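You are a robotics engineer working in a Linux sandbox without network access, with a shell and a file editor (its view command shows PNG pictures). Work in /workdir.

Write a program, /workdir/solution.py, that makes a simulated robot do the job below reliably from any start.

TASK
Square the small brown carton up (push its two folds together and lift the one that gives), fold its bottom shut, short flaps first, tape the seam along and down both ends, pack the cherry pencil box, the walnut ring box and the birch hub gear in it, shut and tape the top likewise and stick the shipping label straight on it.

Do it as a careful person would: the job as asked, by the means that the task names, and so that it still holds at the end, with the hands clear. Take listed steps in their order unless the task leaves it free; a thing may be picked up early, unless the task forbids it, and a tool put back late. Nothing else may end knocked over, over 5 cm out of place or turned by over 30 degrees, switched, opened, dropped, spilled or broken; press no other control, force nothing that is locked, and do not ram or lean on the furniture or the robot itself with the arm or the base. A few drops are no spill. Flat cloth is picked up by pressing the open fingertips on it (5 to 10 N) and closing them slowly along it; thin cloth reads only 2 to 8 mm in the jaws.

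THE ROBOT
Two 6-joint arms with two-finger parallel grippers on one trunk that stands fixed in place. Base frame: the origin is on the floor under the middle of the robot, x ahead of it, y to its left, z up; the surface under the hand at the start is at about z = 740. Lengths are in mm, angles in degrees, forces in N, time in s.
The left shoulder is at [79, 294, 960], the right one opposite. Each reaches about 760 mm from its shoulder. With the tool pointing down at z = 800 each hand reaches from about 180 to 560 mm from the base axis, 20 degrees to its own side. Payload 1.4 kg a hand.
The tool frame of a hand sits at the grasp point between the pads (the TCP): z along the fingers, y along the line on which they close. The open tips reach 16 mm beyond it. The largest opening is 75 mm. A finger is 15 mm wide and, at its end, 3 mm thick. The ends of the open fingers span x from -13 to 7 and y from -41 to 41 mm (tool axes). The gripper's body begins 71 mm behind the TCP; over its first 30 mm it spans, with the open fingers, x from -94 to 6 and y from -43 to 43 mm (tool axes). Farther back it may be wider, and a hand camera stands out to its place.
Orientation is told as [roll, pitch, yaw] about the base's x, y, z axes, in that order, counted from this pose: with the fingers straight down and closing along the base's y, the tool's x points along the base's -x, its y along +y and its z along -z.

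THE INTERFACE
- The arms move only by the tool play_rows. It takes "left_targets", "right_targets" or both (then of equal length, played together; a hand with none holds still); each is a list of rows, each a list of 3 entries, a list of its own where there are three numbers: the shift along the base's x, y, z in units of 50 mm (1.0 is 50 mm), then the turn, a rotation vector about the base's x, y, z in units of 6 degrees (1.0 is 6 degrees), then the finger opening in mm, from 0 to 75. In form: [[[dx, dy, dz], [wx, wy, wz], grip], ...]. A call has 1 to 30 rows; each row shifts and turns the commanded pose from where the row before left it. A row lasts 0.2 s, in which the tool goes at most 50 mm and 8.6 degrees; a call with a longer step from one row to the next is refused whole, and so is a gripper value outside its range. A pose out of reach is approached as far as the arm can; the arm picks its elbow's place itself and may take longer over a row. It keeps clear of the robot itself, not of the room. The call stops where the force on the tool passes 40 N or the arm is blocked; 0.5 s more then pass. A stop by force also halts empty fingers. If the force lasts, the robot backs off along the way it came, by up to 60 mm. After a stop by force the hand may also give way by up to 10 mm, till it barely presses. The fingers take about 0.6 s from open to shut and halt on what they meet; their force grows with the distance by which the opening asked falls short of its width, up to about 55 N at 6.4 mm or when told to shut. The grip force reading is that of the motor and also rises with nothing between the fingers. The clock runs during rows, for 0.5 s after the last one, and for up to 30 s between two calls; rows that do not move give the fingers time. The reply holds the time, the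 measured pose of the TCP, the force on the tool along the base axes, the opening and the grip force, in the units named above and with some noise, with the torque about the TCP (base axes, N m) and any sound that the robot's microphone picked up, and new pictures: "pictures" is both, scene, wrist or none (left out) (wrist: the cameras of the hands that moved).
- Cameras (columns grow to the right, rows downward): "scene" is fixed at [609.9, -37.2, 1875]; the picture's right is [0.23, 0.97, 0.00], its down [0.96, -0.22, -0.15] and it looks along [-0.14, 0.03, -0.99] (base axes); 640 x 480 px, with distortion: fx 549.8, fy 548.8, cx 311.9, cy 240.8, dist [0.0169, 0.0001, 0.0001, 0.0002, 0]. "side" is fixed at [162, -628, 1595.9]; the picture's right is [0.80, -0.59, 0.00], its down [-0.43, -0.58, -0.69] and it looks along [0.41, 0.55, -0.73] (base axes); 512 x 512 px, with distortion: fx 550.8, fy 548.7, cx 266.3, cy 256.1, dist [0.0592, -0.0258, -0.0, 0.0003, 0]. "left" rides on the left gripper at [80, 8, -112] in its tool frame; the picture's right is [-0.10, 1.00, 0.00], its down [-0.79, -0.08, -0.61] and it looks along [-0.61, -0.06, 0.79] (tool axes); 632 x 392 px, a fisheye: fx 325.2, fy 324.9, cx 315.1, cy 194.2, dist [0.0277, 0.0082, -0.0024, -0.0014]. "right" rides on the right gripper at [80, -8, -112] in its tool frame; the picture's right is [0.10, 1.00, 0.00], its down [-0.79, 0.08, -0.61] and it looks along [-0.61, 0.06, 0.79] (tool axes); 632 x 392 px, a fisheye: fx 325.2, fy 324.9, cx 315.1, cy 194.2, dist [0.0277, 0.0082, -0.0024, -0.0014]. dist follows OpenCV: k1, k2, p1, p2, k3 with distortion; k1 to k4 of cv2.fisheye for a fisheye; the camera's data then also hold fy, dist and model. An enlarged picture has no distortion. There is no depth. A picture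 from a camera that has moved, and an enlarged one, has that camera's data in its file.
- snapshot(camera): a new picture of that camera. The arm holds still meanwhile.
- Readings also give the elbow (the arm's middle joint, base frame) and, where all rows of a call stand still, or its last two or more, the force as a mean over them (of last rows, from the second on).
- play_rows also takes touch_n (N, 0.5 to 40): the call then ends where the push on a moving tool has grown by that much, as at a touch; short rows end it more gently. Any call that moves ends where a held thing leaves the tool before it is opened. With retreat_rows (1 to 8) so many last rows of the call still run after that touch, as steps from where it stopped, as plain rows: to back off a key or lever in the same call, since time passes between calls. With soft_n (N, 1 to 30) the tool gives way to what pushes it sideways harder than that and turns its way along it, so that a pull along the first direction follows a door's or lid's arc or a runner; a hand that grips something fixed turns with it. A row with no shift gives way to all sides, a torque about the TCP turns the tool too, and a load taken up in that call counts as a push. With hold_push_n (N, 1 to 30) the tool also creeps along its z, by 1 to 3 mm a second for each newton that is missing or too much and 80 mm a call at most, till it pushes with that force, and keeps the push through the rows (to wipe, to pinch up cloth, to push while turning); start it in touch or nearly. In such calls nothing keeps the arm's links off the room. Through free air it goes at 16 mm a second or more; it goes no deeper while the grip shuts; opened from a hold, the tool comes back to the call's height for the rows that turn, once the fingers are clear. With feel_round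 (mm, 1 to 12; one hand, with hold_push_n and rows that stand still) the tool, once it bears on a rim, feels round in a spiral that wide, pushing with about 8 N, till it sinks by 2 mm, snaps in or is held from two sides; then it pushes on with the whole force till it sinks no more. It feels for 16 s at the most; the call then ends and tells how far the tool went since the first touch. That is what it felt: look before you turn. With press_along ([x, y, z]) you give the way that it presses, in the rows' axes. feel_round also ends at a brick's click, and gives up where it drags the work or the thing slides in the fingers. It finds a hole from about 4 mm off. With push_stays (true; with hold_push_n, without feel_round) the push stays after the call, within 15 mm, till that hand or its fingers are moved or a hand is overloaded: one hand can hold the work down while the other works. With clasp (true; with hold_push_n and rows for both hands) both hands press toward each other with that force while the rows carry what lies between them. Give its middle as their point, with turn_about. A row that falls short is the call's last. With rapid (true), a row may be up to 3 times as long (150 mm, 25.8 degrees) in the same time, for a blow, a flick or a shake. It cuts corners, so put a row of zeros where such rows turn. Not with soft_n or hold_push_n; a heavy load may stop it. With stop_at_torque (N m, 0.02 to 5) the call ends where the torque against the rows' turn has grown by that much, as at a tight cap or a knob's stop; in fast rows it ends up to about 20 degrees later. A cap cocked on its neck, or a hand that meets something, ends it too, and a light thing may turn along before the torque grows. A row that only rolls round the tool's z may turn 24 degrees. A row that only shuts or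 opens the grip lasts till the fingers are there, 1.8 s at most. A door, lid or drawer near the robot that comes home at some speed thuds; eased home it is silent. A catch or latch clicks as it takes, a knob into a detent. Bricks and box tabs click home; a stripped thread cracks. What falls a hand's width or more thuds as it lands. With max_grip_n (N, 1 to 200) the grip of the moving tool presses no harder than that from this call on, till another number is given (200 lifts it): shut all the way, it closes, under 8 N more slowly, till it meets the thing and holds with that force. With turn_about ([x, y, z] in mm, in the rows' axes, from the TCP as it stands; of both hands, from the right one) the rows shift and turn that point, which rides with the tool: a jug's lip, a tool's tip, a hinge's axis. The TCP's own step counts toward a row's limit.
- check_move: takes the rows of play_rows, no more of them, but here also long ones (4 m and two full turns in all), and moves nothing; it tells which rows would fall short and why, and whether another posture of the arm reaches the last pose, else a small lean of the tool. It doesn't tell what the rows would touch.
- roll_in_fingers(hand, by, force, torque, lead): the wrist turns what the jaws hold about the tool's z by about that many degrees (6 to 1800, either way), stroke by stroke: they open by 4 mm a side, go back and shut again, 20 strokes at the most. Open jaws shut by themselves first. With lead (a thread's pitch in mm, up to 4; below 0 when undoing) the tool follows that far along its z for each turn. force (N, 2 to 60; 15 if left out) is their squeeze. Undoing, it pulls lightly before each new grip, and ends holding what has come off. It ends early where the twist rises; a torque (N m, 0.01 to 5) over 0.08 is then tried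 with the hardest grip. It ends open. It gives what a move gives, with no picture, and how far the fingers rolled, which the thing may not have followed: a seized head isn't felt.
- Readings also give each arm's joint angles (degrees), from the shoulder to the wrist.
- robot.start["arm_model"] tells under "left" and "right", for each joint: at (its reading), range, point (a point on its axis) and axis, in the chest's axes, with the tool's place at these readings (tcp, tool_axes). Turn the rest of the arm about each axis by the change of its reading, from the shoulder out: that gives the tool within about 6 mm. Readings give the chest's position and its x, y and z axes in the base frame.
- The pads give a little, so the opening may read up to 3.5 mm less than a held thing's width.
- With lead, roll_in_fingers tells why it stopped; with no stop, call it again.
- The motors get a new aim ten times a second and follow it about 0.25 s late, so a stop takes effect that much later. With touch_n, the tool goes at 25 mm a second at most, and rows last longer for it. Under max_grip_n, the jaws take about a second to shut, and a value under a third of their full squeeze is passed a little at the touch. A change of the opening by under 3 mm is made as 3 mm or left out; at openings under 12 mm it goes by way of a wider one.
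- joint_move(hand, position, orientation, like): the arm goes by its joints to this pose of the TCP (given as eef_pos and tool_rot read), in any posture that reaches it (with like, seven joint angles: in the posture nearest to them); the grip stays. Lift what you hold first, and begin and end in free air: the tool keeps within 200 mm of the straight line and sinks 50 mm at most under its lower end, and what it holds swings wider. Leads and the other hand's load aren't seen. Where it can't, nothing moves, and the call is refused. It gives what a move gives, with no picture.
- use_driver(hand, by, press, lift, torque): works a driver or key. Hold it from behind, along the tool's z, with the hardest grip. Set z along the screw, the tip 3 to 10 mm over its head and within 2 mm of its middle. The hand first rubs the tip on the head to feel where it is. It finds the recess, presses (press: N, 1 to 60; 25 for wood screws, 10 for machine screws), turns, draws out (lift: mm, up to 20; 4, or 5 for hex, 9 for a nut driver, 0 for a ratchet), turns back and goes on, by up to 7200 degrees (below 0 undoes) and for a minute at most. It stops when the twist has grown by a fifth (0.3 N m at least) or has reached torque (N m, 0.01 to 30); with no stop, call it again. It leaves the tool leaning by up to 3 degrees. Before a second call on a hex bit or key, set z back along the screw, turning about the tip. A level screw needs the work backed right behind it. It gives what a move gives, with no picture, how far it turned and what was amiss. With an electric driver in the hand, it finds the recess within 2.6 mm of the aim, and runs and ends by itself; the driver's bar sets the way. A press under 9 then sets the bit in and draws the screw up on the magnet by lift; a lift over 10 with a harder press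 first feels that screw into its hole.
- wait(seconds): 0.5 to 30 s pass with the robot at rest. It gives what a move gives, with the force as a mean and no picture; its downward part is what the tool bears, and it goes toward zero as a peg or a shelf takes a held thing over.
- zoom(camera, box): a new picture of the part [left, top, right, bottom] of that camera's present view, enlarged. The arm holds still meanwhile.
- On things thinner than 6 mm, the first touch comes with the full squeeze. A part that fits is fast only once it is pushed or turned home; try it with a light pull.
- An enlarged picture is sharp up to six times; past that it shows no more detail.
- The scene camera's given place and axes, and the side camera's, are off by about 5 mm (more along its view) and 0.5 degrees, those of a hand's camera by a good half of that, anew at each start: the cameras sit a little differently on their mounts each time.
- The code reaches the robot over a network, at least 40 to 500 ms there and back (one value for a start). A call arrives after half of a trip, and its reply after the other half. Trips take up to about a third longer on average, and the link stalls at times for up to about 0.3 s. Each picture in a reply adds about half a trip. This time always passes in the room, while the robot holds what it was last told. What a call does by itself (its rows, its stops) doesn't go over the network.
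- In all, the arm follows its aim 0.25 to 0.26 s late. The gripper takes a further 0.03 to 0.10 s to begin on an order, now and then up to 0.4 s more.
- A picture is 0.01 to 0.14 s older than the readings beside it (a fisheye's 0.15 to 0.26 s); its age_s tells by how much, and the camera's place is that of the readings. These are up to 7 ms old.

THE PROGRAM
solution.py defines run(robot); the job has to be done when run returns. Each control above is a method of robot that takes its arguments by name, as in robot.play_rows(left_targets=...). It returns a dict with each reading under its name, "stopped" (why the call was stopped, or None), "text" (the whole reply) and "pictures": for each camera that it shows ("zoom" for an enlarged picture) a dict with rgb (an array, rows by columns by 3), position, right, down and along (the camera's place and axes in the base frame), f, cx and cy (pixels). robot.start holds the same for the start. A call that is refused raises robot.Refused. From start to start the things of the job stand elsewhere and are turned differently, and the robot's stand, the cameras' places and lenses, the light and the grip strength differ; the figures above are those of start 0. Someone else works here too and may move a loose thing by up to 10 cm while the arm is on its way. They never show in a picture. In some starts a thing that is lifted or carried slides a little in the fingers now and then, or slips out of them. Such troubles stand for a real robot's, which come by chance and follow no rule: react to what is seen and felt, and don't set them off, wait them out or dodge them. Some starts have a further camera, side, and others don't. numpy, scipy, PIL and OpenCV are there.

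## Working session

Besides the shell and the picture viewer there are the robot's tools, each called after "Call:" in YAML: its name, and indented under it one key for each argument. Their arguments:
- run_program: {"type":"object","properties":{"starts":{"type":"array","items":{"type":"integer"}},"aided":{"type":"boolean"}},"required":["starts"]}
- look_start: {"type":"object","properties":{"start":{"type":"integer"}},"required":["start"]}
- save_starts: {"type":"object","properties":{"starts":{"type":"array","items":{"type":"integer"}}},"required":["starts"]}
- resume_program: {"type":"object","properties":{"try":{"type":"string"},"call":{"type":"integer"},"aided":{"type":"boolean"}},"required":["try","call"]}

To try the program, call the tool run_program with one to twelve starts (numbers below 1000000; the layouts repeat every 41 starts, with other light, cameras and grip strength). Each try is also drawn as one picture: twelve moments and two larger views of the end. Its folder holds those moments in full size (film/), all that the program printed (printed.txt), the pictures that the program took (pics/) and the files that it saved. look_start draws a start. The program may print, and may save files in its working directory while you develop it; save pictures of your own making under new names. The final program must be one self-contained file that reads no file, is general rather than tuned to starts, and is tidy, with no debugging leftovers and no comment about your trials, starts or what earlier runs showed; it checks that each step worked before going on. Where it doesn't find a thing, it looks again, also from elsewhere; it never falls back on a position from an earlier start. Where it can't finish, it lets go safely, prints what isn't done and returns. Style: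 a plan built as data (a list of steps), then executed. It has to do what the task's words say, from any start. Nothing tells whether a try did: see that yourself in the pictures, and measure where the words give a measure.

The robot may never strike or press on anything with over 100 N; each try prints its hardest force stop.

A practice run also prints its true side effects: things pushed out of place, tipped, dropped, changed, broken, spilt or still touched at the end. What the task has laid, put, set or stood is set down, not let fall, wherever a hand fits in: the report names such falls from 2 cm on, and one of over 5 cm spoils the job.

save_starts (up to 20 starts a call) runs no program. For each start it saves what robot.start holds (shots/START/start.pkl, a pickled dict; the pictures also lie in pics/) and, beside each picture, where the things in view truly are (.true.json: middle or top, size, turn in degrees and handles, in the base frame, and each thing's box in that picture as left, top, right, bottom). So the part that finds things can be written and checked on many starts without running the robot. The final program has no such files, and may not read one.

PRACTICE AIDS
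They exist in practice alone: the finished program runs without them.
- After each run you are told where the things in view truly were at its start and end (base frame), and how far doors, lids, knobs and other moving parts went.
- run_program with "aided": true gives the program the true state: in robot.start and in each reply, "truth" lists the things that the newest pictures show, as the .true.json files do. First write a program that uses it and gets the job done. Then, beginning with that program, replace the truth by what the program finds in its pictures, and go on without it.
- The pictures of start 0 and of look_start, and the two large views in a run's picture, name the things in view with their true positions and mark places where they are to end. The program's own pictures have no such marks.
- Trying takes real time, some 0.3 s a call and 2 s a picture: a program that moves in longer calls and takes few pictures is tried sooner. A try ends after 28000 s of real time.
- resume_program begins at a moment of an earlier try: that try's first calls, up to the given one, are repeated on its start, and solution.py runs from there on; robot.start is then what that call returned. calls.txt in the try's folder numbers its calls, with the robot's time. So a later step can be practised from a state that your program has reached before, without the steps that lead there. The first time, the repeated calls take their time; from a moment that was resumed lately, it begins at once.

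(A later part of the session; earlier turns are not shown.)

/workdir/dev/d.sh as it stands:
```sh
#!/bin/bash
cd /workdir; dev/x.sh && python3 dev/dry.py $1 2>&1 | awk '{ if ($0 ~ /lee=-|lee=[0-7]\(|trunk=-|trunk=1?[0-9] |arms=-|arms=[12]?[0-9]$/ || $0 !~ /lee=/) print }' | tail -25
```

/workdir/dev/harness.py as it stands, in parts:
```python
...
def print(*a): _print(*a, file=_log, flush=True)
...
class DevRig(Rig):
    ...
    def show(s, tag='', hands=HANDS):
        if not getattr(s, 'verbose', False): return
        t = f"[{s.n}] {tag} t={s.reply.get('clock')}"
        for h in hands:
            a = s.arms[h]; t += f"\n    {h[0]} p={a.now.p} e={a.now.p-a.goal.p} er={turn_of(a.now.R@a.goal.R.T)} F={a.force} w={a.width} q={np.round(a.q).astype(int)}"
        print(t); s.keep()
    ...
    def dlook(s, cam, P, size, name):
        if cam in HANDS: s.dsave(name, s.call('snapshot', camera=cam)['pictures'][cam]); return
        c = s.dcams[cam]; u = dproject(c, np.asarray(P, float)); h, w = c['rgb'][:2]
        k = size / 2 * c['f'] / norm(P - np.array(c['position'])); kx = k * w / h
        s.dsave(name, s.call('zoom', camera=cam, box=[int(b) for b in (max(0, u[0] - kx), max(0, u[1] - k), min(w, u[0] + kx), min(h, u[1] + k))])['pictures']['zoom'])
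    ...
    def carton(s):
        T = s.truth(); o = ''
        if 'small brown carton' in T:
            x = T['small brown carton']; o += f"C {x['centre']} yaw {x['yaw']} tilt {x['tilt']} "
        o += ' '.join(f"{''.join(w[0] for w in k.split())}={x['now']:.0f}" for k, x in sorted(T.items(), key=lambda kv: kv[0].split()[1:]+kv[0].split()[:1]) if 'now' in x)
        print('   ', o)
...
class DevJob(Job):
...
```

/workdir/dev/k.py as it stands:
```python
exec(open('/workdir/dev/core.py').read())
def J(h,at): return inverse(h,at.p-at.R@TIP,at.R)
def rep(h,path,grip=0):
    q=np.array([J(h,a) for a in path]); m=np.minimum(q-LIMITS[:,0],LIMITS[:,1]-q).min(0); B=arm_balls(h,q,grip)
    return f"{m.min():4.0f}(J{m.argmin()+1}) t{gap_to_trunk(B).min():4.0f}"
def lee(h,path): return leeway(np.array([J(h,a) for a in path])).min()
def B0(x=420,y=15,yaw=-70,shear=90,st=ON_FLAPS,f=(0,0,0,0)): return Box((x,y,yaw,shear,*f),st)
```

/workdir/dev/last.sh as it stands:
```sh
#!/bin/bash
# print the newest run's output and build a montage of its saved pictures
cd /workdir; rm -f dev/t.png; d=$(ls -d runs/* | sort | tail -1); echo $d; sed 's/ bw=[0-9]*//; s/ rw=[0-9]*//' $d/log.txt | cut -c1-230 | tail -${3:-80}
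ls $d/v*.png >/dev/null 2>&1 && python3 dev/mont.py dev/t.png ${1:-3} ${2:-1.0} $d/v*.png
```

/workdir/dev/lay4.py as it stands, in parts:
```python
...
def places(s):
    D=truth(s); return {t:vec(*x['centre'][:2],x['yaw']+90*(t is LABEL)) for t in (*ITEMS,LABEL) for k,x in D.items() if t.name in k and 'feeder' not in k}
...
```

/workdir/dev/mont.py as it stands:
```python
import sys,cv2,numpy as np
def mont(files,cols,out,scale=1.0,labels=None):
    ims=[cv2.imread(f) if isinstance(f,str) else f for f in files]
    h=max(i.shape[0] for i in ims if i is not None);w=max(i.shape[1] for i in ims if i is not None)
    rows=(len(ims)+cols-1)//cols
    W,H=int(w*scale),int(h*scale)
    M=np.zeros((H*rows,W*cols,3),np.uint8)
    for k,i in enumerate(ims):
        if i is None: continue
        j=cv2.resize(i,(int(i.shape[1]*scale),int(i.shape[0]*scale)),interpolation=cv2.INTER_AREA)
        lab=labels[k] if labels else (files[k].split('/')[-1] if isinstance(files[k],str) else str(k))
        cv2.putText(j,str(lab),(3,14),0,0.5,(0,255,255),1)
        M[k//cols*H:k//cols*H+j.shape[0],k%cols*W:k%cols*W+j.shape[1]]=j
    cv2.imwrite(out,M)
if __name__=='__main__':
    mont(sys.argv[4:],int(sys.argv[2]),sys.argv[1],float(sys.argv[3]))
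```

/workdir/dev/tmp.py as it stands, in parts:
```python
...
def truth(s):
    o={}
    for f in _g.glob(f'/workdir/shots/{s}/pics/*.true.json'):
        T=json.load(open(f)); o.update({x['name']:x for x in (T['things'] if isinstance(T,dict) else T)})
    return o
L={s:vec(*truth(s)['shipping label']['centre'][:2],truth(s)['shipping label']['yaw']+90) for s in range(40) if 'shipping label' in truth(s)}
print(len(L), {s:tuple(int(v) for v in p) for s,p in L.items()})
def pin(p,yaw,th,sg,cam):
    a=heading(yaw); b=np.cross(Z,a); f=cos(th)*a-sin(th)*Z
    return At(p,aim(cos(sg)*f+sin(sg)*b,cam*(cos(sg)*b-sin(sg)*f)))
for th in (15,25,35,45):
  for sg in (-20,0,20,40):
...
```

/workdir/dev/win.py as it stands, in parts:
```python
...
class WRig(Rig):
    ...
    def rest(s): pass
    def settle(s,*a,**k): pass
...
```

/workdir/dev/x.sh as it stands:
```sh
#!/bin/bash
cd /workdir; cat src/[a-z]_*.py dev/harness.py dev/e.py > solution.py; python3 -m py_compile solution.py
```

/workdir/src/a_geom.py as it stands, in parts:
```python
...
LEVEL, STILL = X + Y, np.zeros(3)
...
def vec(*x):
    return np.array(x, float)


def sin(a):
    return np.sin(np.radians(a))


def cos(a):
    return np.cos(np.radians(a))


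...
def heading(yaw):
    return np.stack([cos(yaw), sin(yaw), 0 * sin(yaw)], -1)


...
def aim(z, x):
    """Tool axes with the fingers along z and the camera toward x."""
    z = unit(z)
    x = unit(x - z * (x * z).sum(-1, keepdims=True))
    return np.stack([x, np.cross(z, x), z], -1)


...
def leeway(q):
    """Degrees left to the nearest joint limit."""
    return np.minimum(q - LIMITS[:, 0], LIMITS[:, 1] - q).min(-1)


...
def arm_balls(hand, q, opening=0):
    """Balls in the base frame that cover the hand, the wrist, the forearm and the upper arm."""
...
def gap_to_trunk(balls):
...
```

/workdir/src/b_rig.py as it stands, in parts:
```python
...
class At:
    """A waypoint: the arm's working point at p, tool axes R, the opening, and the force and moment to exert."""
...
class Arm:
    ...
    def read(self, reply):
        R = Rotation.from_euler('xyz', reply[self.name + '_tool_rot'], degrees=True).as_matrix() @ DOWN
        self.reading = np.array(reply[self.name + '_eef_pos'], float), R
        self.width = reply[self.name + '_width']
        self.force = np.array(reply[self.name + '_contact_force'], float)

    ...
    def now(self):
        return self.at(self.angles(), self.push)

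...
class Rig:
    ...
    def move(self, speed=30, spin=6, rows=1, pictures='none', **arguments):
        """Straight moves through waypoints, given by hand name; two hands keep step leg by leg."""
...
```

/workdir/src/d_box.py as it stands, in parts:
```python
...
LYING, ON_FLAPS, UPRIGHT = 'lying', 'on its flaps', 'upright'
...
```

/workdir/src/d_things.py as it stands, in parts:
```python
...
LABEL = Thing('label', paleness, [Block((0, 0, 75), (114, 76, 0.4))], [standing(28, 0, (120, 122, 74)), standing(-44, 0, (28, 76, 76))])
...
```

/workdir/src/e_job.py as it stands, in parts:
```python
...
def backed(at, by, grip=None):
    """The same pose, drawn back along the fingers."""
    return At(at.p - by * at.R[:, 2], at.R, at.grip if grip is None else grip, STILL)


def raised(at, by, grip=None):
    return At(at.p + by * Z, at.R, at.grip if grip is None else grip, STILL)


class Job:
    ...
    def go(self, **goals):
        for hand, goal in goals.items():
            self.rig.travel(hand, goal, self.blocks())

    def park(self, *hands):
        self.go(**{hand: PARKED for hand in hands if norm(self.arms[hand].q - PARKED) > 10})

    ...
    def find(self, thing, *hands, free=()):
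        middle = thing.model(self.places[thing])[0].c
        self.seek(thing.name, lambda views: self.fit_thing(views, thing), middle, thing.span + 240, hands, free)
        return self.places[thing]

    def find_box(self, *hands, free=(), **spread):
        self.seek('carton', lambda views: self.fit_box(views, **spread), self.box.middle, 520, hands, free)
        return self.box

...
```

```bash
cd /workdir && python3 - <<'E'
src=open('dev/tmp.py').read().split("for th in (15")[0].replace("print(len(L)","(len(L)")
exec(src)
for cam in (1,-1):
  for sg in (-40,-30,-20,-10,0,10,20,30):
    r=[]
    for s,p in L.items():
        v=[]
        for th in (20,28,36,44,52):
            at=pin(vec(p[0],p[1],815)-45*heading(p[2]),p[2],th,sg,cam); path=[at,backed(at,40)]; q=np.array([J(RIGHT,a) for a in path]); B=arm_balls(RIGHT,q,30)
            v.append(min(leeway(q).min(),gap_to_trunk(B).min()-10))
        r.append(max(v))
    r=np.array(r); o=f'cam {cam:2d} sg {sg:3d}: bad {str([s for s,v in zip(L,r) if v<=7][:9]):38s}'
    for d in (-1,1):
      o+=f' || d{d}'
      for th in (25,40,55,70):
        o+=' '+'/'.join('%3.0f'%min(lee(RIGHT,[pin(B0(*pl,st=UPRIGHT).at(-45*d,w,h),pl[2]+90-90*d,th,sg,cam) for h in (12,70)]) for pl in ((435,-39,-34),(425,-60,-48))) for w in (35,-35))
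    print(o)
E
```

```text
cam  1 sg -40: bad [0, 2, 3, 7, 9, 13, 15, 19, 25]        || d-1   4/  1  25/ 23  37/ 37  47/ 49 || d1 -92/-75 -89/-67 -89/-61 -84/-58
cam  1 sg -30: bad [0, 2, 3, 7, 9, 13, 15, 19, 25]        || d-1 -43/-38 -18/ -3   7/ 18  26/ 32 || d1 -87/-61 -76/-51 -68/-45 -63/-59
cam  1 sg -20: bad [2, 15, 25]                            || d-1 -73/-60 -46/-34 -25/ -4 -10/ 15 || d1 -68/-36 -55/-36 -50/-51 -62/-61
cam  1 sg -10: bad [2, 25]                                || d-1 -89/-78 -71/-53 -49/-32 -30/ -6 || d1 -46/-28 -46/-45 -57/-57 -58/-57
cam  1 sg   0: bad [2, 37]                                || d-1 -84/-91 -91/-70 -70/-50 -51/-31 || d1 -48/-45 -58/-57 -59/-59 -56/-55
cam  1 sg  10: bad [37]                                   || d-1 -88/-85 -84/-85 -90/-66 -72/-49 || d1 -53/-56 -53/-54 -55/-53 -60/-59
cam  1 sg  20: bad [36, 37]                               || d-1 -96/-91 -90/-90 -88/-81 -91/-65 || d1 -62/-52 -61/-57 -61/-60 -60/-61
cam  1 sg  30: bad [13, 36, 37]                           || d-1 -104/-88 -96/-89 -88/-90 -89/-80 || d1 -38/-46 -47/-52 -52/-55 -56/-57
cam -1 sg -40: bad [13, 25, 27, 39]                       || d-1 -53/-52 -61/-52 -58/-50 -54/-48 || d1 -74/-91 -86/-83 -92/-75 -91/-71
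cam -1 sg -30: bad [13]                                   || d-1 -43/-27 -47/-36 -49/-41 -48/-42 || d1 -90/-80 -89/-67 -88/-59 -83/-54
cam -1 sg -20: bad [13]                                   || d-1 -47/-28 -35/-26 -41/-34 -44/-39 || d1 -92/-64 -77/-50 -67/-41 -63/-36
cam -1 sg -10: bad [5, 13, 37]                            || d-1 -69/-55 -46/-25 -35/-29 -41/-36 || d1 -70/-46 -54/-26 -45/-14 -41/ -9
cam -1 sg   0: bad [5, 13, 16, 36, 37]                    || d-1 -89/-71 -67/-51 -47/-26 -39/-35 || d1 -43/-15 -28/  0 -21/  7 -18/ 10
cam -1 sg  10: bad [1, 4, 5, 13, 16, 28, 33, 36, 37]      || d-1 -84/-85 -87/-67 -68/-48 -50/-34 || d1  -2/ 10   9/ 21  13/ 25  15/ 27
cam -1 sg  20: bad [1, 4, 5, 8, 10, 13, 16, 21, 23]       || d-1 -90/-92 -88/-82 -87/-65 -71/-49 || d1  22/ 21  36/ 36  36/ 43  36/ 43
cam -1 sg  30: bad [1, 4, 5, 8, 10, 12, 13, 16, 20]       || d-1 -83/-86 -90/-88 -88/-81 -91/-66 || d1  23/ 22  37/ 36  52/ 50  54/ 54
```

```bash
cd /workdir && cat > dev/e.py <<'E'
def pinL(p,yaw,th,sg=15,cam=-1,grip=None):
    a=heading(yaw); b=np.cross(Z,a); f=cos(th)*a-sin(th)*Z
    return At(p,aim(cos(sg)*f+sin(sg)*b,cam*(cos(sg)*b-sin(sg)*f)),grip,STILL)
def exp(robot):
    j = DevJob(robot,('076_start22',590)); b=j.rig; b.verbose=True; j.sk=True
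    def on(x,h,th,grip=None): p=j.places[LABEL]; return pinL(vec(p[0],p[1],815+h)+x*heading(p[2]),p[2],th,grip=grip)
    def look(n,P=None): b.rest(); b.show(n,[RIGHT]); b.dlook('side',j.right.now.p+vec(40,0,-10) if P is None else P,230,n); print([x for k,x in b.truth().items() if 'shipping' in k])
    j.go(right=backed(on(-44,25,35),60,34)); j.find(LABEL,RIGHT,free=[RIGHT])
    j.move(15,right=backed(on(-44,0,28),35)); b.settle(RIGHT); j.find(LABEL,RIGHT); j.sk=False
    j.move(6,right=on(-44,0,28)); b.settle(RIGHT); look('open')
    j.move(rows=5,right=At(grip=0)); look('shut')
    j.move(6,right=on(-34,30,35)); look('p1')
    j.move(6,right=on(-18,65,45)); look('p2')
    j.move(10,right=on(-18,130,45)); look('p3'); b.dlook('right',0,0,'w')
    j.move(10,right=on(-18,130,25)); look('p4'); b.dlook('right',0,0,'w')
E
dev/d.sh
```

```text
(no output)
```

Call:
resume_program:
  try: "076_start22"
  call: 590
  aided: true

```text
start 22: the program ran to its end; ended at 997 s after 32 calls; force stops 0; side effects: order label is still touched; order label does not stay where it was left; picture: runs/077_start22/film.png
truly, at the start (base frame, mm): small brown carton middle [445.0, 52.0, 742.0], turned -90.0 degrees; cherry pencil box middle [417.0, 385.0, 757.0], turned -13.0 degrees; small brown carton inside top [400.0, 52.0, 818.0], turned -90.0 degrees; walnut ring box middle [461.0, 268.0, 760.0], turned 17.0 degrees; birch hub gear middle [591.0, 228.0, 754.0], turned -50.0 degrees; shipping label middle [590.0, -333.0, 815.0], turned -90.0 degrees; small brown carton back bottom flap middle [356.0, -98.0, 751.0], turned to 0.0 degrees (shut 90.0, open 0.0); small brown carton right bottom flap middle [360.0, -133.0, 744.0], turned to -0.0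 degrees (shut 90.0, open 0.0); small brown carton front bottom flap middle [356.0, 52.0, 742.0], turned to 0.0 degrees (shut 90.0, open 0.0); small brown carton back wall middle [445.0, -98.0, 751.0], turned to 178.0 degrees (shut 90.0, open 0.0); small brown carton left bottom flap middle [360.0, 87.0, 748.0], turned to 0.0 degrees (shut 90.0, open 0.0); small brown carton right wall middle [445.0, -133.0, 744.0], turned to 2.0 degrees (shut 90.0, open 0.0); small brown carton left wall middle [445.0, 87.0, 748.0], turned to 2.0 degrees (shut 90.0, open 0.0); small brown carton back top flap middle [534.0, -98.0, 751.0], turned to 0.0 degrees (shut 90.0, open 0.0); small brown carton right top flap middle [530.0, -133.0, 744.0], turned to -0.0 degrees (shut 90.0, open 0.0); small brown carton front top flap middle [534.0, 52.0, 742.0], turned to 0.0 degrees (shut 90.0, open 0.0)
truly, at the end (base frame, mm): small brown carton middle [481.0, 25.0, 792.0], turned -36.0 degrees; shipping label middle [609.0, -327.0, 917.0], turned -90.0 degrees; label feeder middle [616.0, -333.0, 777.0], turned -90.0 degrees; red tape gun middle [440.0, -455.0, 769.0], turned 10.0 degrees; small brown carton right wall middle [529.0, -105.0, 792.0], turned to 87.6 degrees (shut 90.0, open 0.0); small brown carton right top flap middle [497.0, -83.0, 839.0], turned to 90.0 degrees (shut 90.0, open 0.0); small brown carton back top flap middle [418.0, -71.0, 843.0], turned to 90.1 degrees (shut 90.0, open 0.0); small brown carton back wall middle [395.0, -102.0, 792.0], turned to 92.4 degrees (shut 90.0, open 0.0); small brown carton front top flap middle [459.0, -6.0, 843.0], turned to 90.3 degrees (shut 90.0, open 0.0); small brown carton back bottom flap middle [418.0, -71.0, 742.0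], turned to 90.0 degrees (shut 90.0, open 0.0); small brown carton left top flap middle [380.0, 6.0, 839.0], turned to 90.0 degrees (shut 90.0, open 0.0); small brown carton left wall middle [348.0, 27.0, 792.0], turned to 87.6 degrees (shut 90.0, open 0.0); small brown carton left bottom flap middle [380.0, 6.0, 745.0], turned to 89.7 degrees (shut 90.0, open 0.0); carton leaflet middle [814.0, 7.0, 873.0], turned -90.0 degrees
truly, parts that move: small brown carton back bottom flap turns from 90 (shut) to 0 (open) degrees: 0 at the start, 0 to 90 on the way, 90 at the end; small brown carton right bottom flap turns from 90 (shut) to 0 (open) degrees: -0 at the start, -0 to -0 on the way, -0 at the end; small brown carton front bottom flap turns from 90 (shut) to 0 (open) degrees: 0 at the start, 0 to 0 on the way, 0 at the end; small brown carton back wall turns from 90 (shut) to 0 (open) degrees: 178 at the start, 92.4 to 178 on the way, 92.4 at the end; small brown carton left bottom flap turns from 90 (shut) to 0 (open) degrees: 0 at the start, 0 to 89.7 on the way, 89.7 at the end; small brown carton right wall turns from 90 (shut) to 0 (open) degrees: 2 at the start, 2 to 87.6 on the way, 87.6 at the end; small brown carton left wall turns from 90 (shut) to 0 (open) degrees: 2 at the start, 2 to 87.6 on the way, 87.6 at the end; small brown carton back top flap turns from 90 (shut) to 0 (open) degrees: 0 at the start, 0 to 90.1 on the way, 90.1 at the end
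```

```bash
cd /workdir && dev/last.sh 4 0.7 110 | cut -c1-190
```

```text
runs/077_start22
[594] label True [ 585.7 -334.     0.1] d=[0.3 0.  0.2] cnt=[[64, 64], [68, 68]] |s|=0.8 true [590.0, -333.0, 815.0] -90.0
[600] label True [ 585.6 -333.8    0. ] d=[-0.1  0.2 -0.1] cnt=[[60, 60], [80, 80]] |s|=1.6 true [590.0, -333.0, 815.0] -90.0
[604] open t=977.3
    r p=[ 541.7 -334.2  814.6] e=[ 0.  -0.4 -0.4] er=[ 0.1 -0.1 -0. ] F=[-0.6  0.1 -2.4] w=33.8 q=[ -6  36 139 -56  70 -93]
[{'name': 'shipping label', 'centre': [590.0, -333.0, 815.0], 'size': [76.0, 114.0, 0.0], 'yaw': -90.0, 'tilt': 0, 'foot_top_z': [814.0, 816.0]}]
[607] shut t=980.9
    r p=[ 546.4 -332.3  828.1] e=[ 4.8  1.5 13.1] er=[-0.4 -1.7  0.6] F=[-2.1 -0.7 -0.1] w=0.3 q=[ -6  36 139 -56  70 -93]
[{'name': 'shipping label', 'centre': [595.0, -333.0, 825.0], 'size': [76.0, 114.0, 0.0], 'yaw': -90.0, 'tilt': 1, 'foot_top_z': [815.0, 835.0]}]
[610] p1 t=984.6
    r p=[ 552.5 -332.5  843.1] e=[ 0.8  1.3 -1.9] er=[ 0.  -0.   0.1] F=[-0.9 -0.6 -2.9] w=0.3 q=[ -5  26 132 -32  71 -93]
[{'name': 'shipping label', 'centre': [599.0, -333.0, 833.0], 'size': [76.0, 114.0, 0.0], 'yaw': -90.0, 'tilt': 15, 'foot_top_z': [815.0, 851.0]}]
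[613] p2 t=988.6
    r p=[ 570.1 -331.9  878.1] e=[ 2.5  1.9 -1.9] er=[-0.2 -0.1 -0.2] F=[ 0.9 -0.5 -3.1] w=0.3 q=[ -5  22 116  -2  72 -94]
[{'name': 'shipping label', 'centre': [610.0, -332.0, 851.0], 'size': [76.0, 114.0, 0.0], 'yaw': -90.0, 'tilt': 39, 'foot_top_z': [815.0, 887.0]}]
[616] p3 t=992.5
    r p=[ 571.2 -333.4  943.9] e=[ 3.6  0.4 -1.1] er=[ 0.1 -0.2 -0.2] F=[ 0.6  0.1 -3. ] w=0.3 q=[ -5  16 108  12  72 -94]
[{'name': 'shipping label', 'centre': [601.0, -332.0, 907.0], 'size': [76.0, 114.0, 0.0], 'yaw': -90.0, 'tilt': 55, 'foot_top_z': [860.0, 953.0]}]
[620] p4 t=996.2
    r p=[ 569.3 -330.1  944.1] e=[ 1.7  3.7 -0.9] er=[0.2 0.  0.3] F=[ 0.4 -0.1  2. ] w=0.3 q=[ -5  14 130 -28  70 -92]
[{'name': 'shipping label', 'centre': [609.0, -327.0, 917.0], 'size': [76.0, 114.0, 0.0], 'yaw': -90.0, 'tilt': 39, 'foot_top_z': [884.0, 951.0]}]
```

View /workdir/dev/t.png

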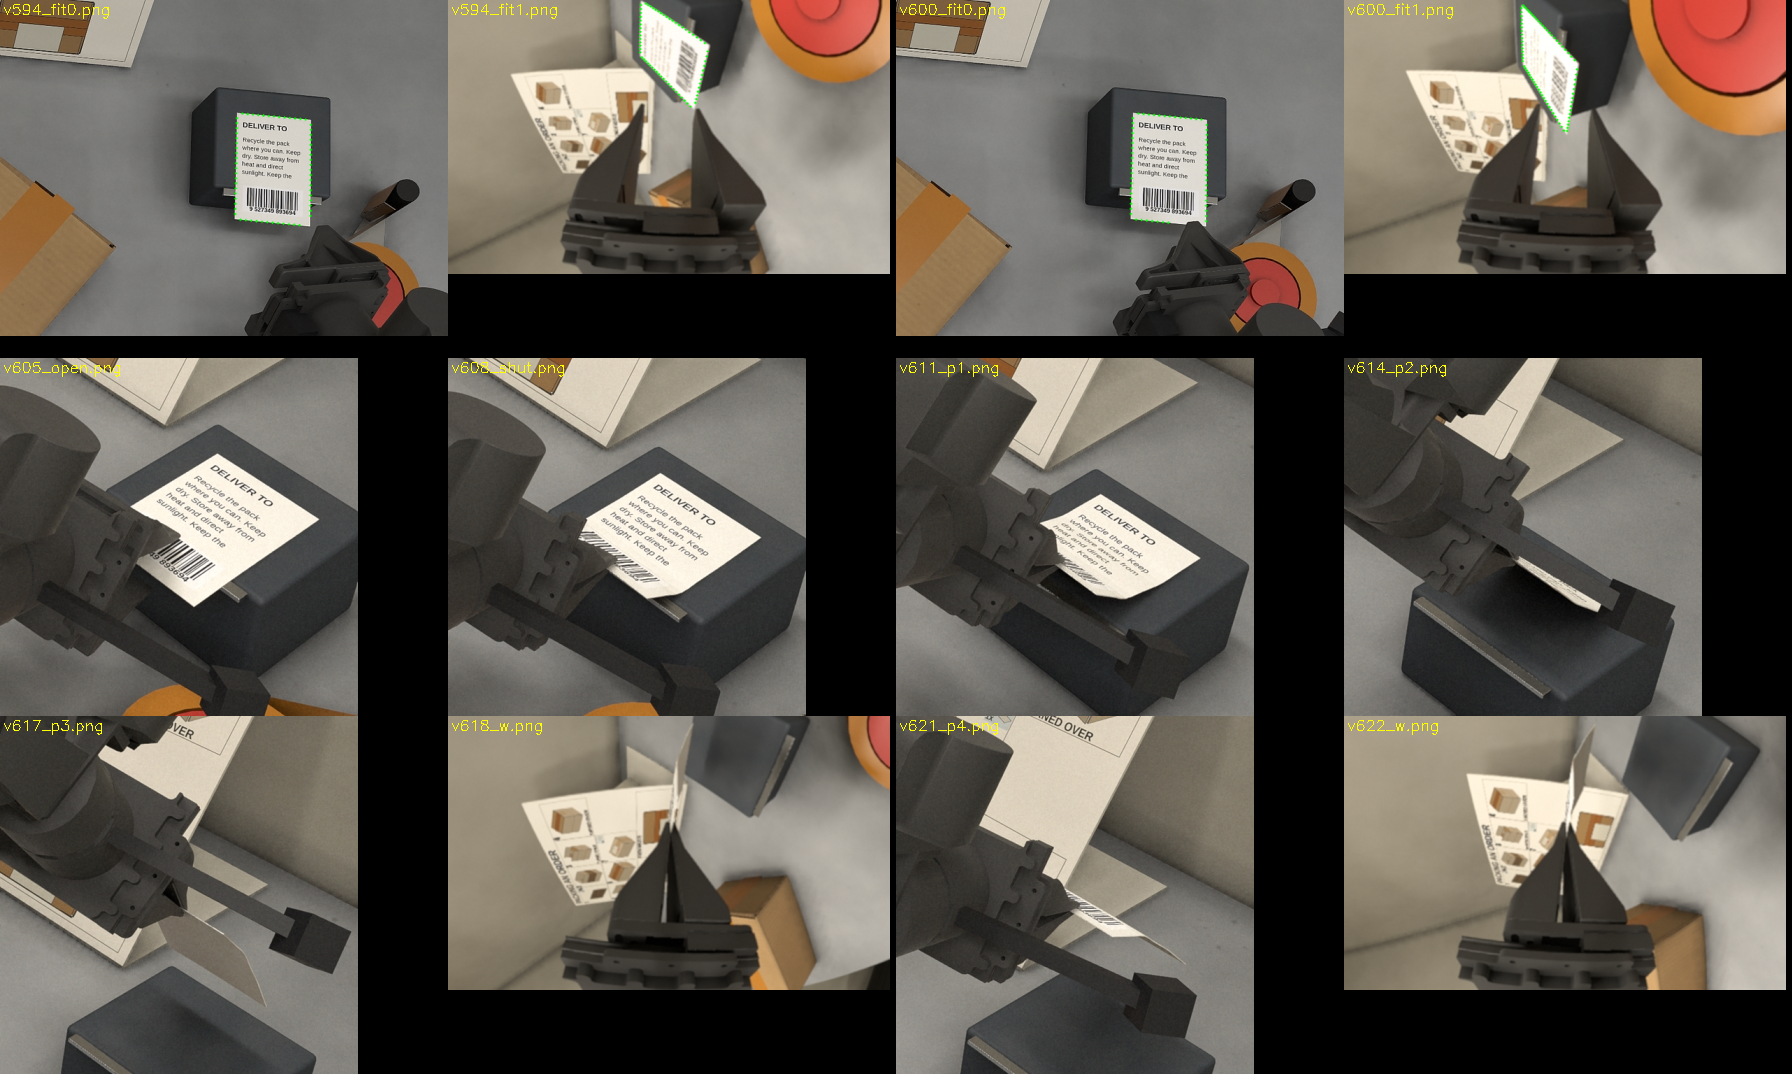

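```bash
cd /workdir
cat > dev/e.py <<'E'
def pinL(p,yaw,th,sg=15,cam=-1,grip=None,push=STILL):
    a=heading(yaw); b=np.cross(Z,a); f=cos(th)*a-sin(th)*Z
    return At(p,aim(cos(sg)*f+sin(sg)*b,cam*(cos(sg)*b-sin(sg)*f)),grip,push)
def exp(robot):
    j = DevJob(robot,('077_start22',622)); b=j.rig; b.verbose=True; j.sk=False
    def on(u,h,th,**k): return pinL(j.box.at(u,-35,1.5+h),j.box.yaw,th,**k)
    def look(n): b.rest(); b.show(n,[RIGHT]); b.dlook('side',j.box.at(-10,-35,10),230,n); print([(x['centre'],x['yaw'],x['tilt'],x['foot_top_z']) for k,x in b.truth().items() if 'shipping' in k]); b.carton()
    j.move(20,right=raised(j.right.goal,40)); j.move(20,right=on(-22,130,25)); j.find_box(RIGHT,shear=2)
    j.move(10,right=on(-22,75,25)); b.settle(RIGHT); look('above')
    j.move(5,right=on(-23,55,25)); look('touch')
    j.move(5,right=[on(-37,32,24),on(-42,15,22),on(-44,5,22)]); look('laid')
    j.move(rows=4,right=on(-44,8,22,grip=10)); look('open')
    j.move(5,right=on(-75,9,22)); look('out')
    j.move(10,right=on(-90,60,22)); look('away'); j.park(RIGHT); b.dlook('scene',j.box.at(),300,'end')
E
dev/d.sh
```

```text
(no output)
```

Call:
resume_program:
  try: "077_start22"
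  call: 622
  aided: true

```text
start 22: the program ran to its end; ended at 1038 s after 29 calls; force stops 0; side effects: none; picture: runs/078_start22/film.png
truly, at the start (base frame, mm): small brown carton middle [445.0, 52.0, 742.0], turned -90.0 degrees; cherry pencil box middle [417.0, 385.0, 757.0], turned -13.0 degrees; small brown carton inside top [400.0, 52.0, 818.0], turned -90.0 degrees; walnut ring box middle [461.0, 268.0, 760.0], turned 17.0 degrees; birch hub gear middle [591.0, 228.0, 754.0], turned -50.0 degrees; shipping label middle [590.0, -333.0, 815.0], turned -90.0 degrees; small brown carton back bottom flap middle [356.0, -98.0, 751.0], turned to 0.0 degrees (shut 90.0, open 0.0); small brown carton right bottom flap middle [360.0, -133.0, 744.0], turned to -0.0 degrees (shut 90.0, open 0.0); small brown carton front bottom flap middle [356.0, 52.0, 742.0], turned to 0.0 degrees (shut 90.0, open 0.0); small brown carton back wall middle [445.0, -98.0, 751.0], turned to 178.0 degrees (shut 90.0, open 0.0); small brown carton left bottom flap middle [360.0, 87.0, 748.0], turned to 0.0 degrees (shut 90.0, open 0.0); small brown carton right wall middle [445.0, -133.0, 744.0], turned to 2.0 degrees (shut 90.0, open 0.0); small brown carton left wall middle [445.0, 87.0, 748.0], turned to 2.0 degrees (shut 90.0, open 0.0); small brown carton back top flap middle [534.0, -98.0, 751.0], turned to 0.0 degrees (shut 90.0, open 0.0); small brown carton right top flap middle [530.0, -133.0, 744.0], turned to -0.0 degrees (shut 90.0, open 0.0); small brown carton front top flap middle [534.0, 52.0, 742.0], turned to 0.0 degrees (shut 90.0, open 0.0)
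truly, at the end (base frame, mm): small brown carton middle [480.0, 25.0, 793.0], turned -36.0 degrees; shipping label middle [419.0, -66.0, 845.0], turned -126.0 degrees; red tape gun middle [440.0, -455.0, 769.0], turned 10.0 degrees; small brown carton back top flap middle [417.0, -71.0, 843.0], turned to 90.0 degrees (shut 90.0, open 0.0); small brown carton back wall middle [394.0, -102.0, 792.0], turned to 92.4 degrees (shut 90.0, open 0.0); small brown carton right top flap middle [496.0, -83.0, 839.0], turned to 89.9 degrees (shut 90.0, open 0.0); small brown carton left top flap middle [379.0, 6.0, 839.0], turned to 89.9 degrees (shut 90.0, open 0.0); label feeder middle [616.0, -333.0, 777.0], turned -90.0 degrees; small brown carton left wall middle [347.0, 28.0, 792.0], turned to 87.6 degrees (shut 90.0, open 0.0); small brown carton right wall middle [527.0, -104.0, 792.0], turned to 87.6 degrees (shut 90.0, open 0.0); small brown carton front top flap middle [458.0, -5.0, 843.0], turned to 90.2 degrees (shut 90.0, open 0.0); small brown carton back bottom flap middle [417.0, -71.0, 742.0], turned to 89.9 degrees (shut 90.0, open 0.0)
truly, parts that move: small brown carton back bottom flap turns from 90 (shut) to 0 (open) degrees: 0 at the start, 0 to 90 on the way, 89.9 at the end; small brown carton right bottom flap turns from 90 (shut) to 0 (open) degrees: -0 at the start, -0 to -0 on the way, -0 at the end; small brown carton front bottom flap turns from 90 (shut) to 0 (open) degrees: 0 at the start, 0 to 0 on the way, 0 at the end; small brown carton back wall turns from 90 (shut) to 0 (open) degrees: 178 at the start, 92.4 to 178 on the way, 92.4 at the end; small brown carton left bottom flap turns from 90 (shut) to 0 (open) degrees: 0 at the start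, 0 to 0 on the way, 0 at the end; small brown carton right wall turns from 90 (shut) to 0 (open) degrees: 2 at the start, 2 to 87.6 on the way, 87.6 at the end; small brown carton left wall turns from 90 (shut) to 0 (open) degrees: 2 at the start, 2 to 87.6 on the way, 87.6 at the end; small brown carton back top flap turns from 90 (shut) to 0 (open) degrees: 0 at the start, 0 to 90.1 on the way, 90 at the end
```

```bash
cd /workdir && dev/last.sh 4 0.8 110 | sed 's/ [bflr][bt]f=[-0-9]*//g' | cut -c1-170
```

```text
runs/078_start22
[627] fit True [434.3 -38.6 -36.2  92.4  90.   89.9  90.1  90. ] d=[-0.5  0.5 -0.   0.3] cnt=[[173, 136], [154, 123]] |s|=2.1 err [-4.1 -0.1  1.5] -0.2 tips [0.1 0.1 0. ]
    C [481.0, 25.0, 792.0] yaw -36.0 tilt 90 lw=88
[633] above t=1013.6
    r p=[395.7 -53.  919.2] e=[-0.2  0.8 -1.3] er=[ 0.4 -0.3  0.1] F=[-1.2 -4.1 -1.5] w=0.3 q=[ 60  30 103  26 154 -17]
[([427.0, -73.0, 889.0], -126.0, 39, [855.0, 922.0])]
    C [481.0, 25.0, 792.0] yaw -36.0 tilt 90 lw=88
[636] touch t=1017.1
    r p=[394.3 -50.7 901.9] e=[-0.8  2.5  1.4] er=[ 0.7 -0.4  0.3] F=[-1.1  0.6  2.7] w=0.3 q=[ 60  33 104  22 154 -17]
[([429.0, -74.0, 875.0], -126.0, 34, [845.0, 905.0])]
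    C [481.0, 25.0, 792.0] yaw -36.0 tilt 90 lw=88
[639] laid t=1022.3
    r p=[379.9 -38.7 857.1] e=[1.8 2.1 6.6] er=[-0.1 -1.3  0.3] F=[-0.1 -3.9  2.3] w=0.3 q=[ 64  42 104  19 158 -11]
[([421.0, -66.0, 852.0], -126.0, 1, [845.0, 859.0])]
    C [481.0, 25.0, 793.0] yaw -36.0 tilt 90 lw=88
[642] open t=1025.6
    r p=[380.1 -39.5 857.1] e=[1.9 1.3 3.6] er=[ 0.1 -0.8 -0.1] F=[ 2.  -1.1 -1.7] w=10.2 q=[ 64  41 104  19 158 -11]
[([420.0, -66.0, 849.0], -126.0, 5, [845.0, 854.0])]
    C [480.0, 25.0, 793.0] yaw -36.0 tilt 90 lw=88
[645] out t=1029.5
    r p=[352.8 -21.1 857.2] e=[-0.3  1.4  2.7] er=[ 0.  -0.7  0.2] F=[ 0.1 -4.4  1.3] w=10.2 q=[ 68  44  97  34 159   1]
[([419.0, -66.0, 845.0], -126.0, 1, [845.0, 846.0])]
    C [480.0, 25.0, 793.0] yaw -36.0 tilt 90 lw=88
[648] away t=1033.4
    r p=[340.8 -11.9 908. ] e=[-0.2  1.8  2.5] er=[ 0.  -0.4  0.3] F=[ 0.3 -0.5 -2.6] w=10.2 q=[ 70  40  91  49 159   6]
[([419.0, -66.0, 845.0], -126.0, 1, [845.0, 846.0])]
    C [480.0, 25.0, 793.0] yaw -36.0 tilt 90 lw=88
```

View /workdir/dev/t.png

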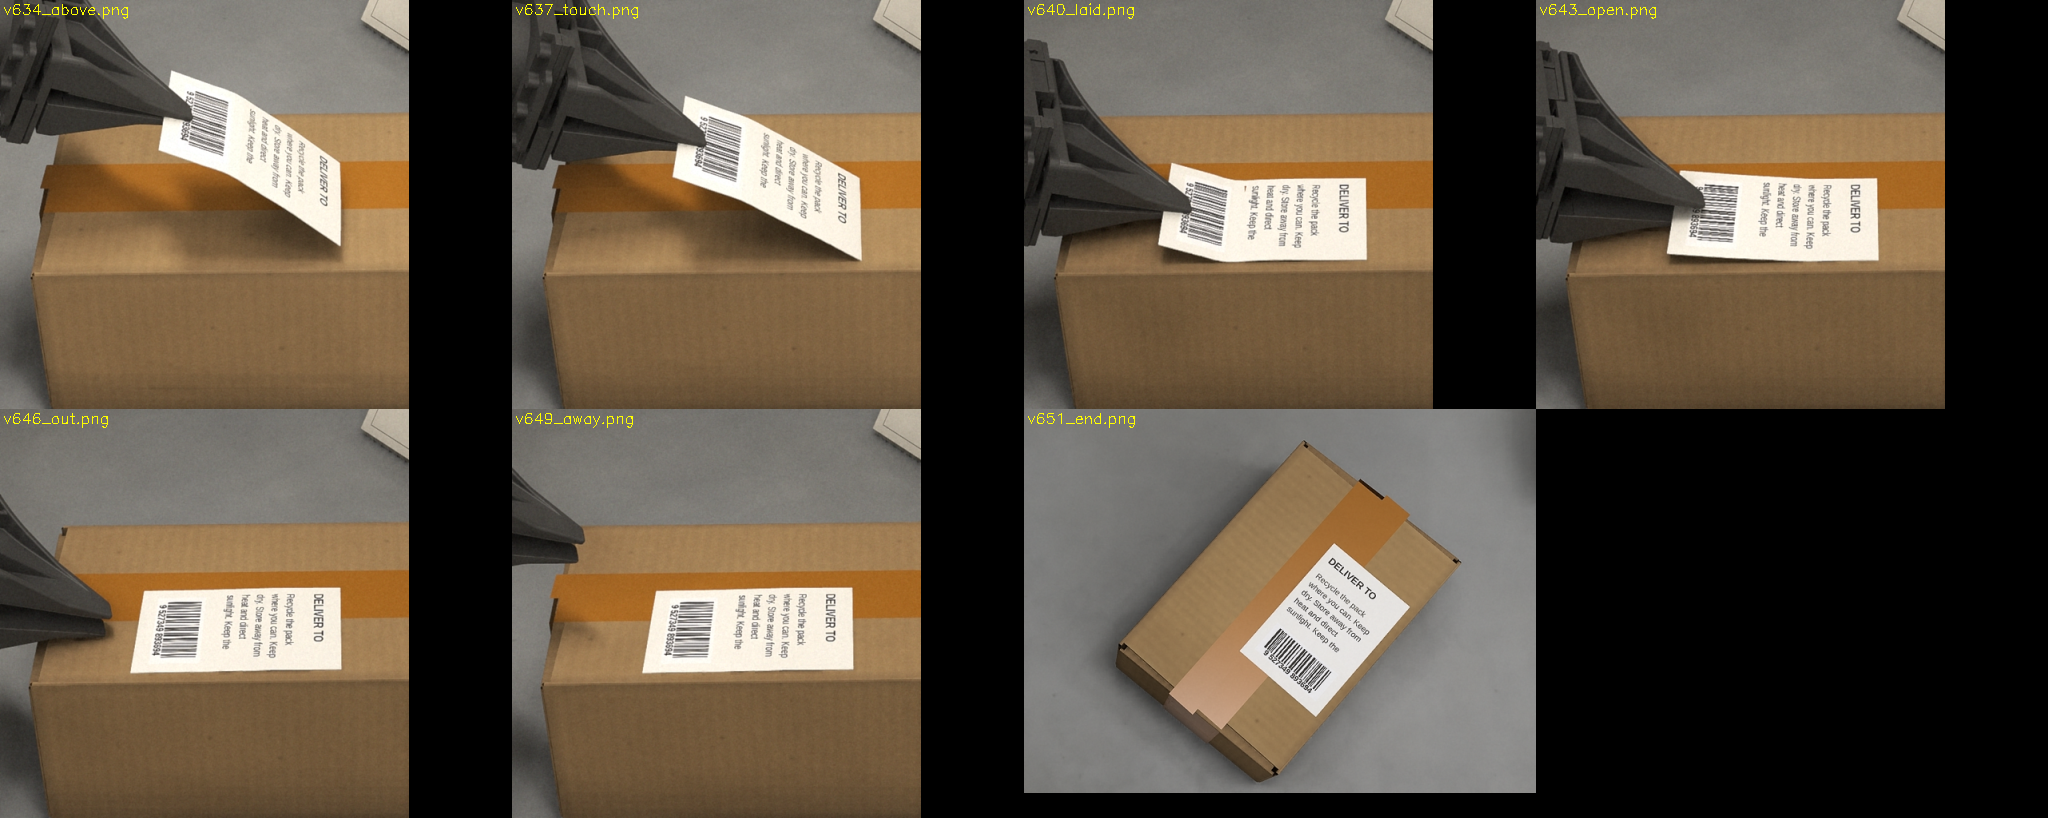

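```bash
cd /workdir
cat > dev/tmp.py <<'E'
exec(open('/workdir/dev/lay4.py').read().split("if __name__")[0])
import collections
names=collections.Counter()
for s in range(40):
    D=truth(s); names.update(k for k in D if 'small brown' not in k)
print(names)
for s in range(40):
    D=truth(s); p=D.get('carton leaflet'); o=f'{s:2d} '
    o+= f"P{np.array(p['centre']).astype(int)} {p['yaw']:.0f} t{p['tilt']} {p['size']}" if p else 'no placard'
    for k in D:
        if 'small brown' in k or k in ('carton leaflet','shipping label','cherry pencil box','walnut ring box','birch hub gear'): continue
        x=D[k]; c=x.get('centre',x.get('top')); o+=f" | {k[:12]} {int(c[0])},{int(c[1])} {x['yaw']:.0f}"
    print(o[:230])
E
python3 dev/tmp.py
```

```text
Counter({'cherry pencil box': 40, 'walnut ring box': 40, 'birch hub gear': 40, 'shipping label': 40, 'label feeder': 6, 'red tape gun': 2, 'carton leaflet': 1})
 0 no placard
 1 no placard
 2 no placard | label feeder 530,-253 -110
 3 no placard
 4 no placard
 5 no placard
 6 no placard
 7 no placard | label feeder 551,-308 -100
 8 no placard
 9 no placard
10 no placard
11 no placard
12 no placard
13 no placard
14 no placard
15 no placard
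16 P[695   1 873] -92 t0 [420.0, 193.0, 265.0] | label feeder 476,-413 -83
17 no placard
18 no placard
19 no placard
20 no placard
21 no placard
22 no placard
23 no placard | label feeder 547,-306 -74
24 no placard
25 no placard
26 no placard | label feeder 497,-321 -99 | red tape gun 500,-520 16
27 no placard
28 no placard | red tape gun 337,-515 3 | label feeder 565,-470 -83
29 no placard
30 no placard
31 no placard
32 no placard
33 no placard
34 no placard
35 no placard
36 no placard
37 no placard
38 no placard
39 no placard
```

```bash
cd /workdir && cat dev/lay3.py; python3 - <<'E'
import cv2,numpy as np
for k,r in enumerate((range(0,20),range(20,40))):
    ims=[]
    for s in r:
        im=cv2.resize(cv2.imread(f'/workdir/shots/{s}/pics/000_scene.png'),(384,288),interpolation=cv2.INTER_AREA); cv2.putText(im,str(s),(4,20),0,.7,(0,255,255),2); ims.append(im)
    cv2.imwrite(f'/workdir/dev/m{k}.png',np.vstack([np.hstack(ims[i:i+5]) for i in range(0,20,5)]))
E
```

```text
exec(open('/workdir/dev/k.py').read())
import json
ims=[]
for st in range(40):
    S=pickle.load(open(f'shots/{st}/start.pkl','rb')); v=View(S['pictures']['scene'])
    xs,ys=np.meshgrid(np.arange(820,100,-4.),np.arange(560,-740,-4.),indexing='ij')
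    px=v.project(np.stack([xs,ys,0*xs+745],-1)).astype(np.float32); im=cv2.remap(v.rgb[:,:,::-1].astype(np.uint8),px[...,0],px[...,1],cv2.INTER_LINEAR)
    P=lambda p:(int((560-p[1])/4),int((820-p[0])/4))
    b=B0(405,-60,-49); cv2.polylines(im,[np.array([P(b.at(a,c)) for a,c in ((113,78),(113,-78),(-113,-78),(-113,78))])],True,(0,255,0),1)
    cv2.putText(im,str(st),(3,16),0,.55,(0,0,255),2); ims.append(im)
montage(ims,5)
```

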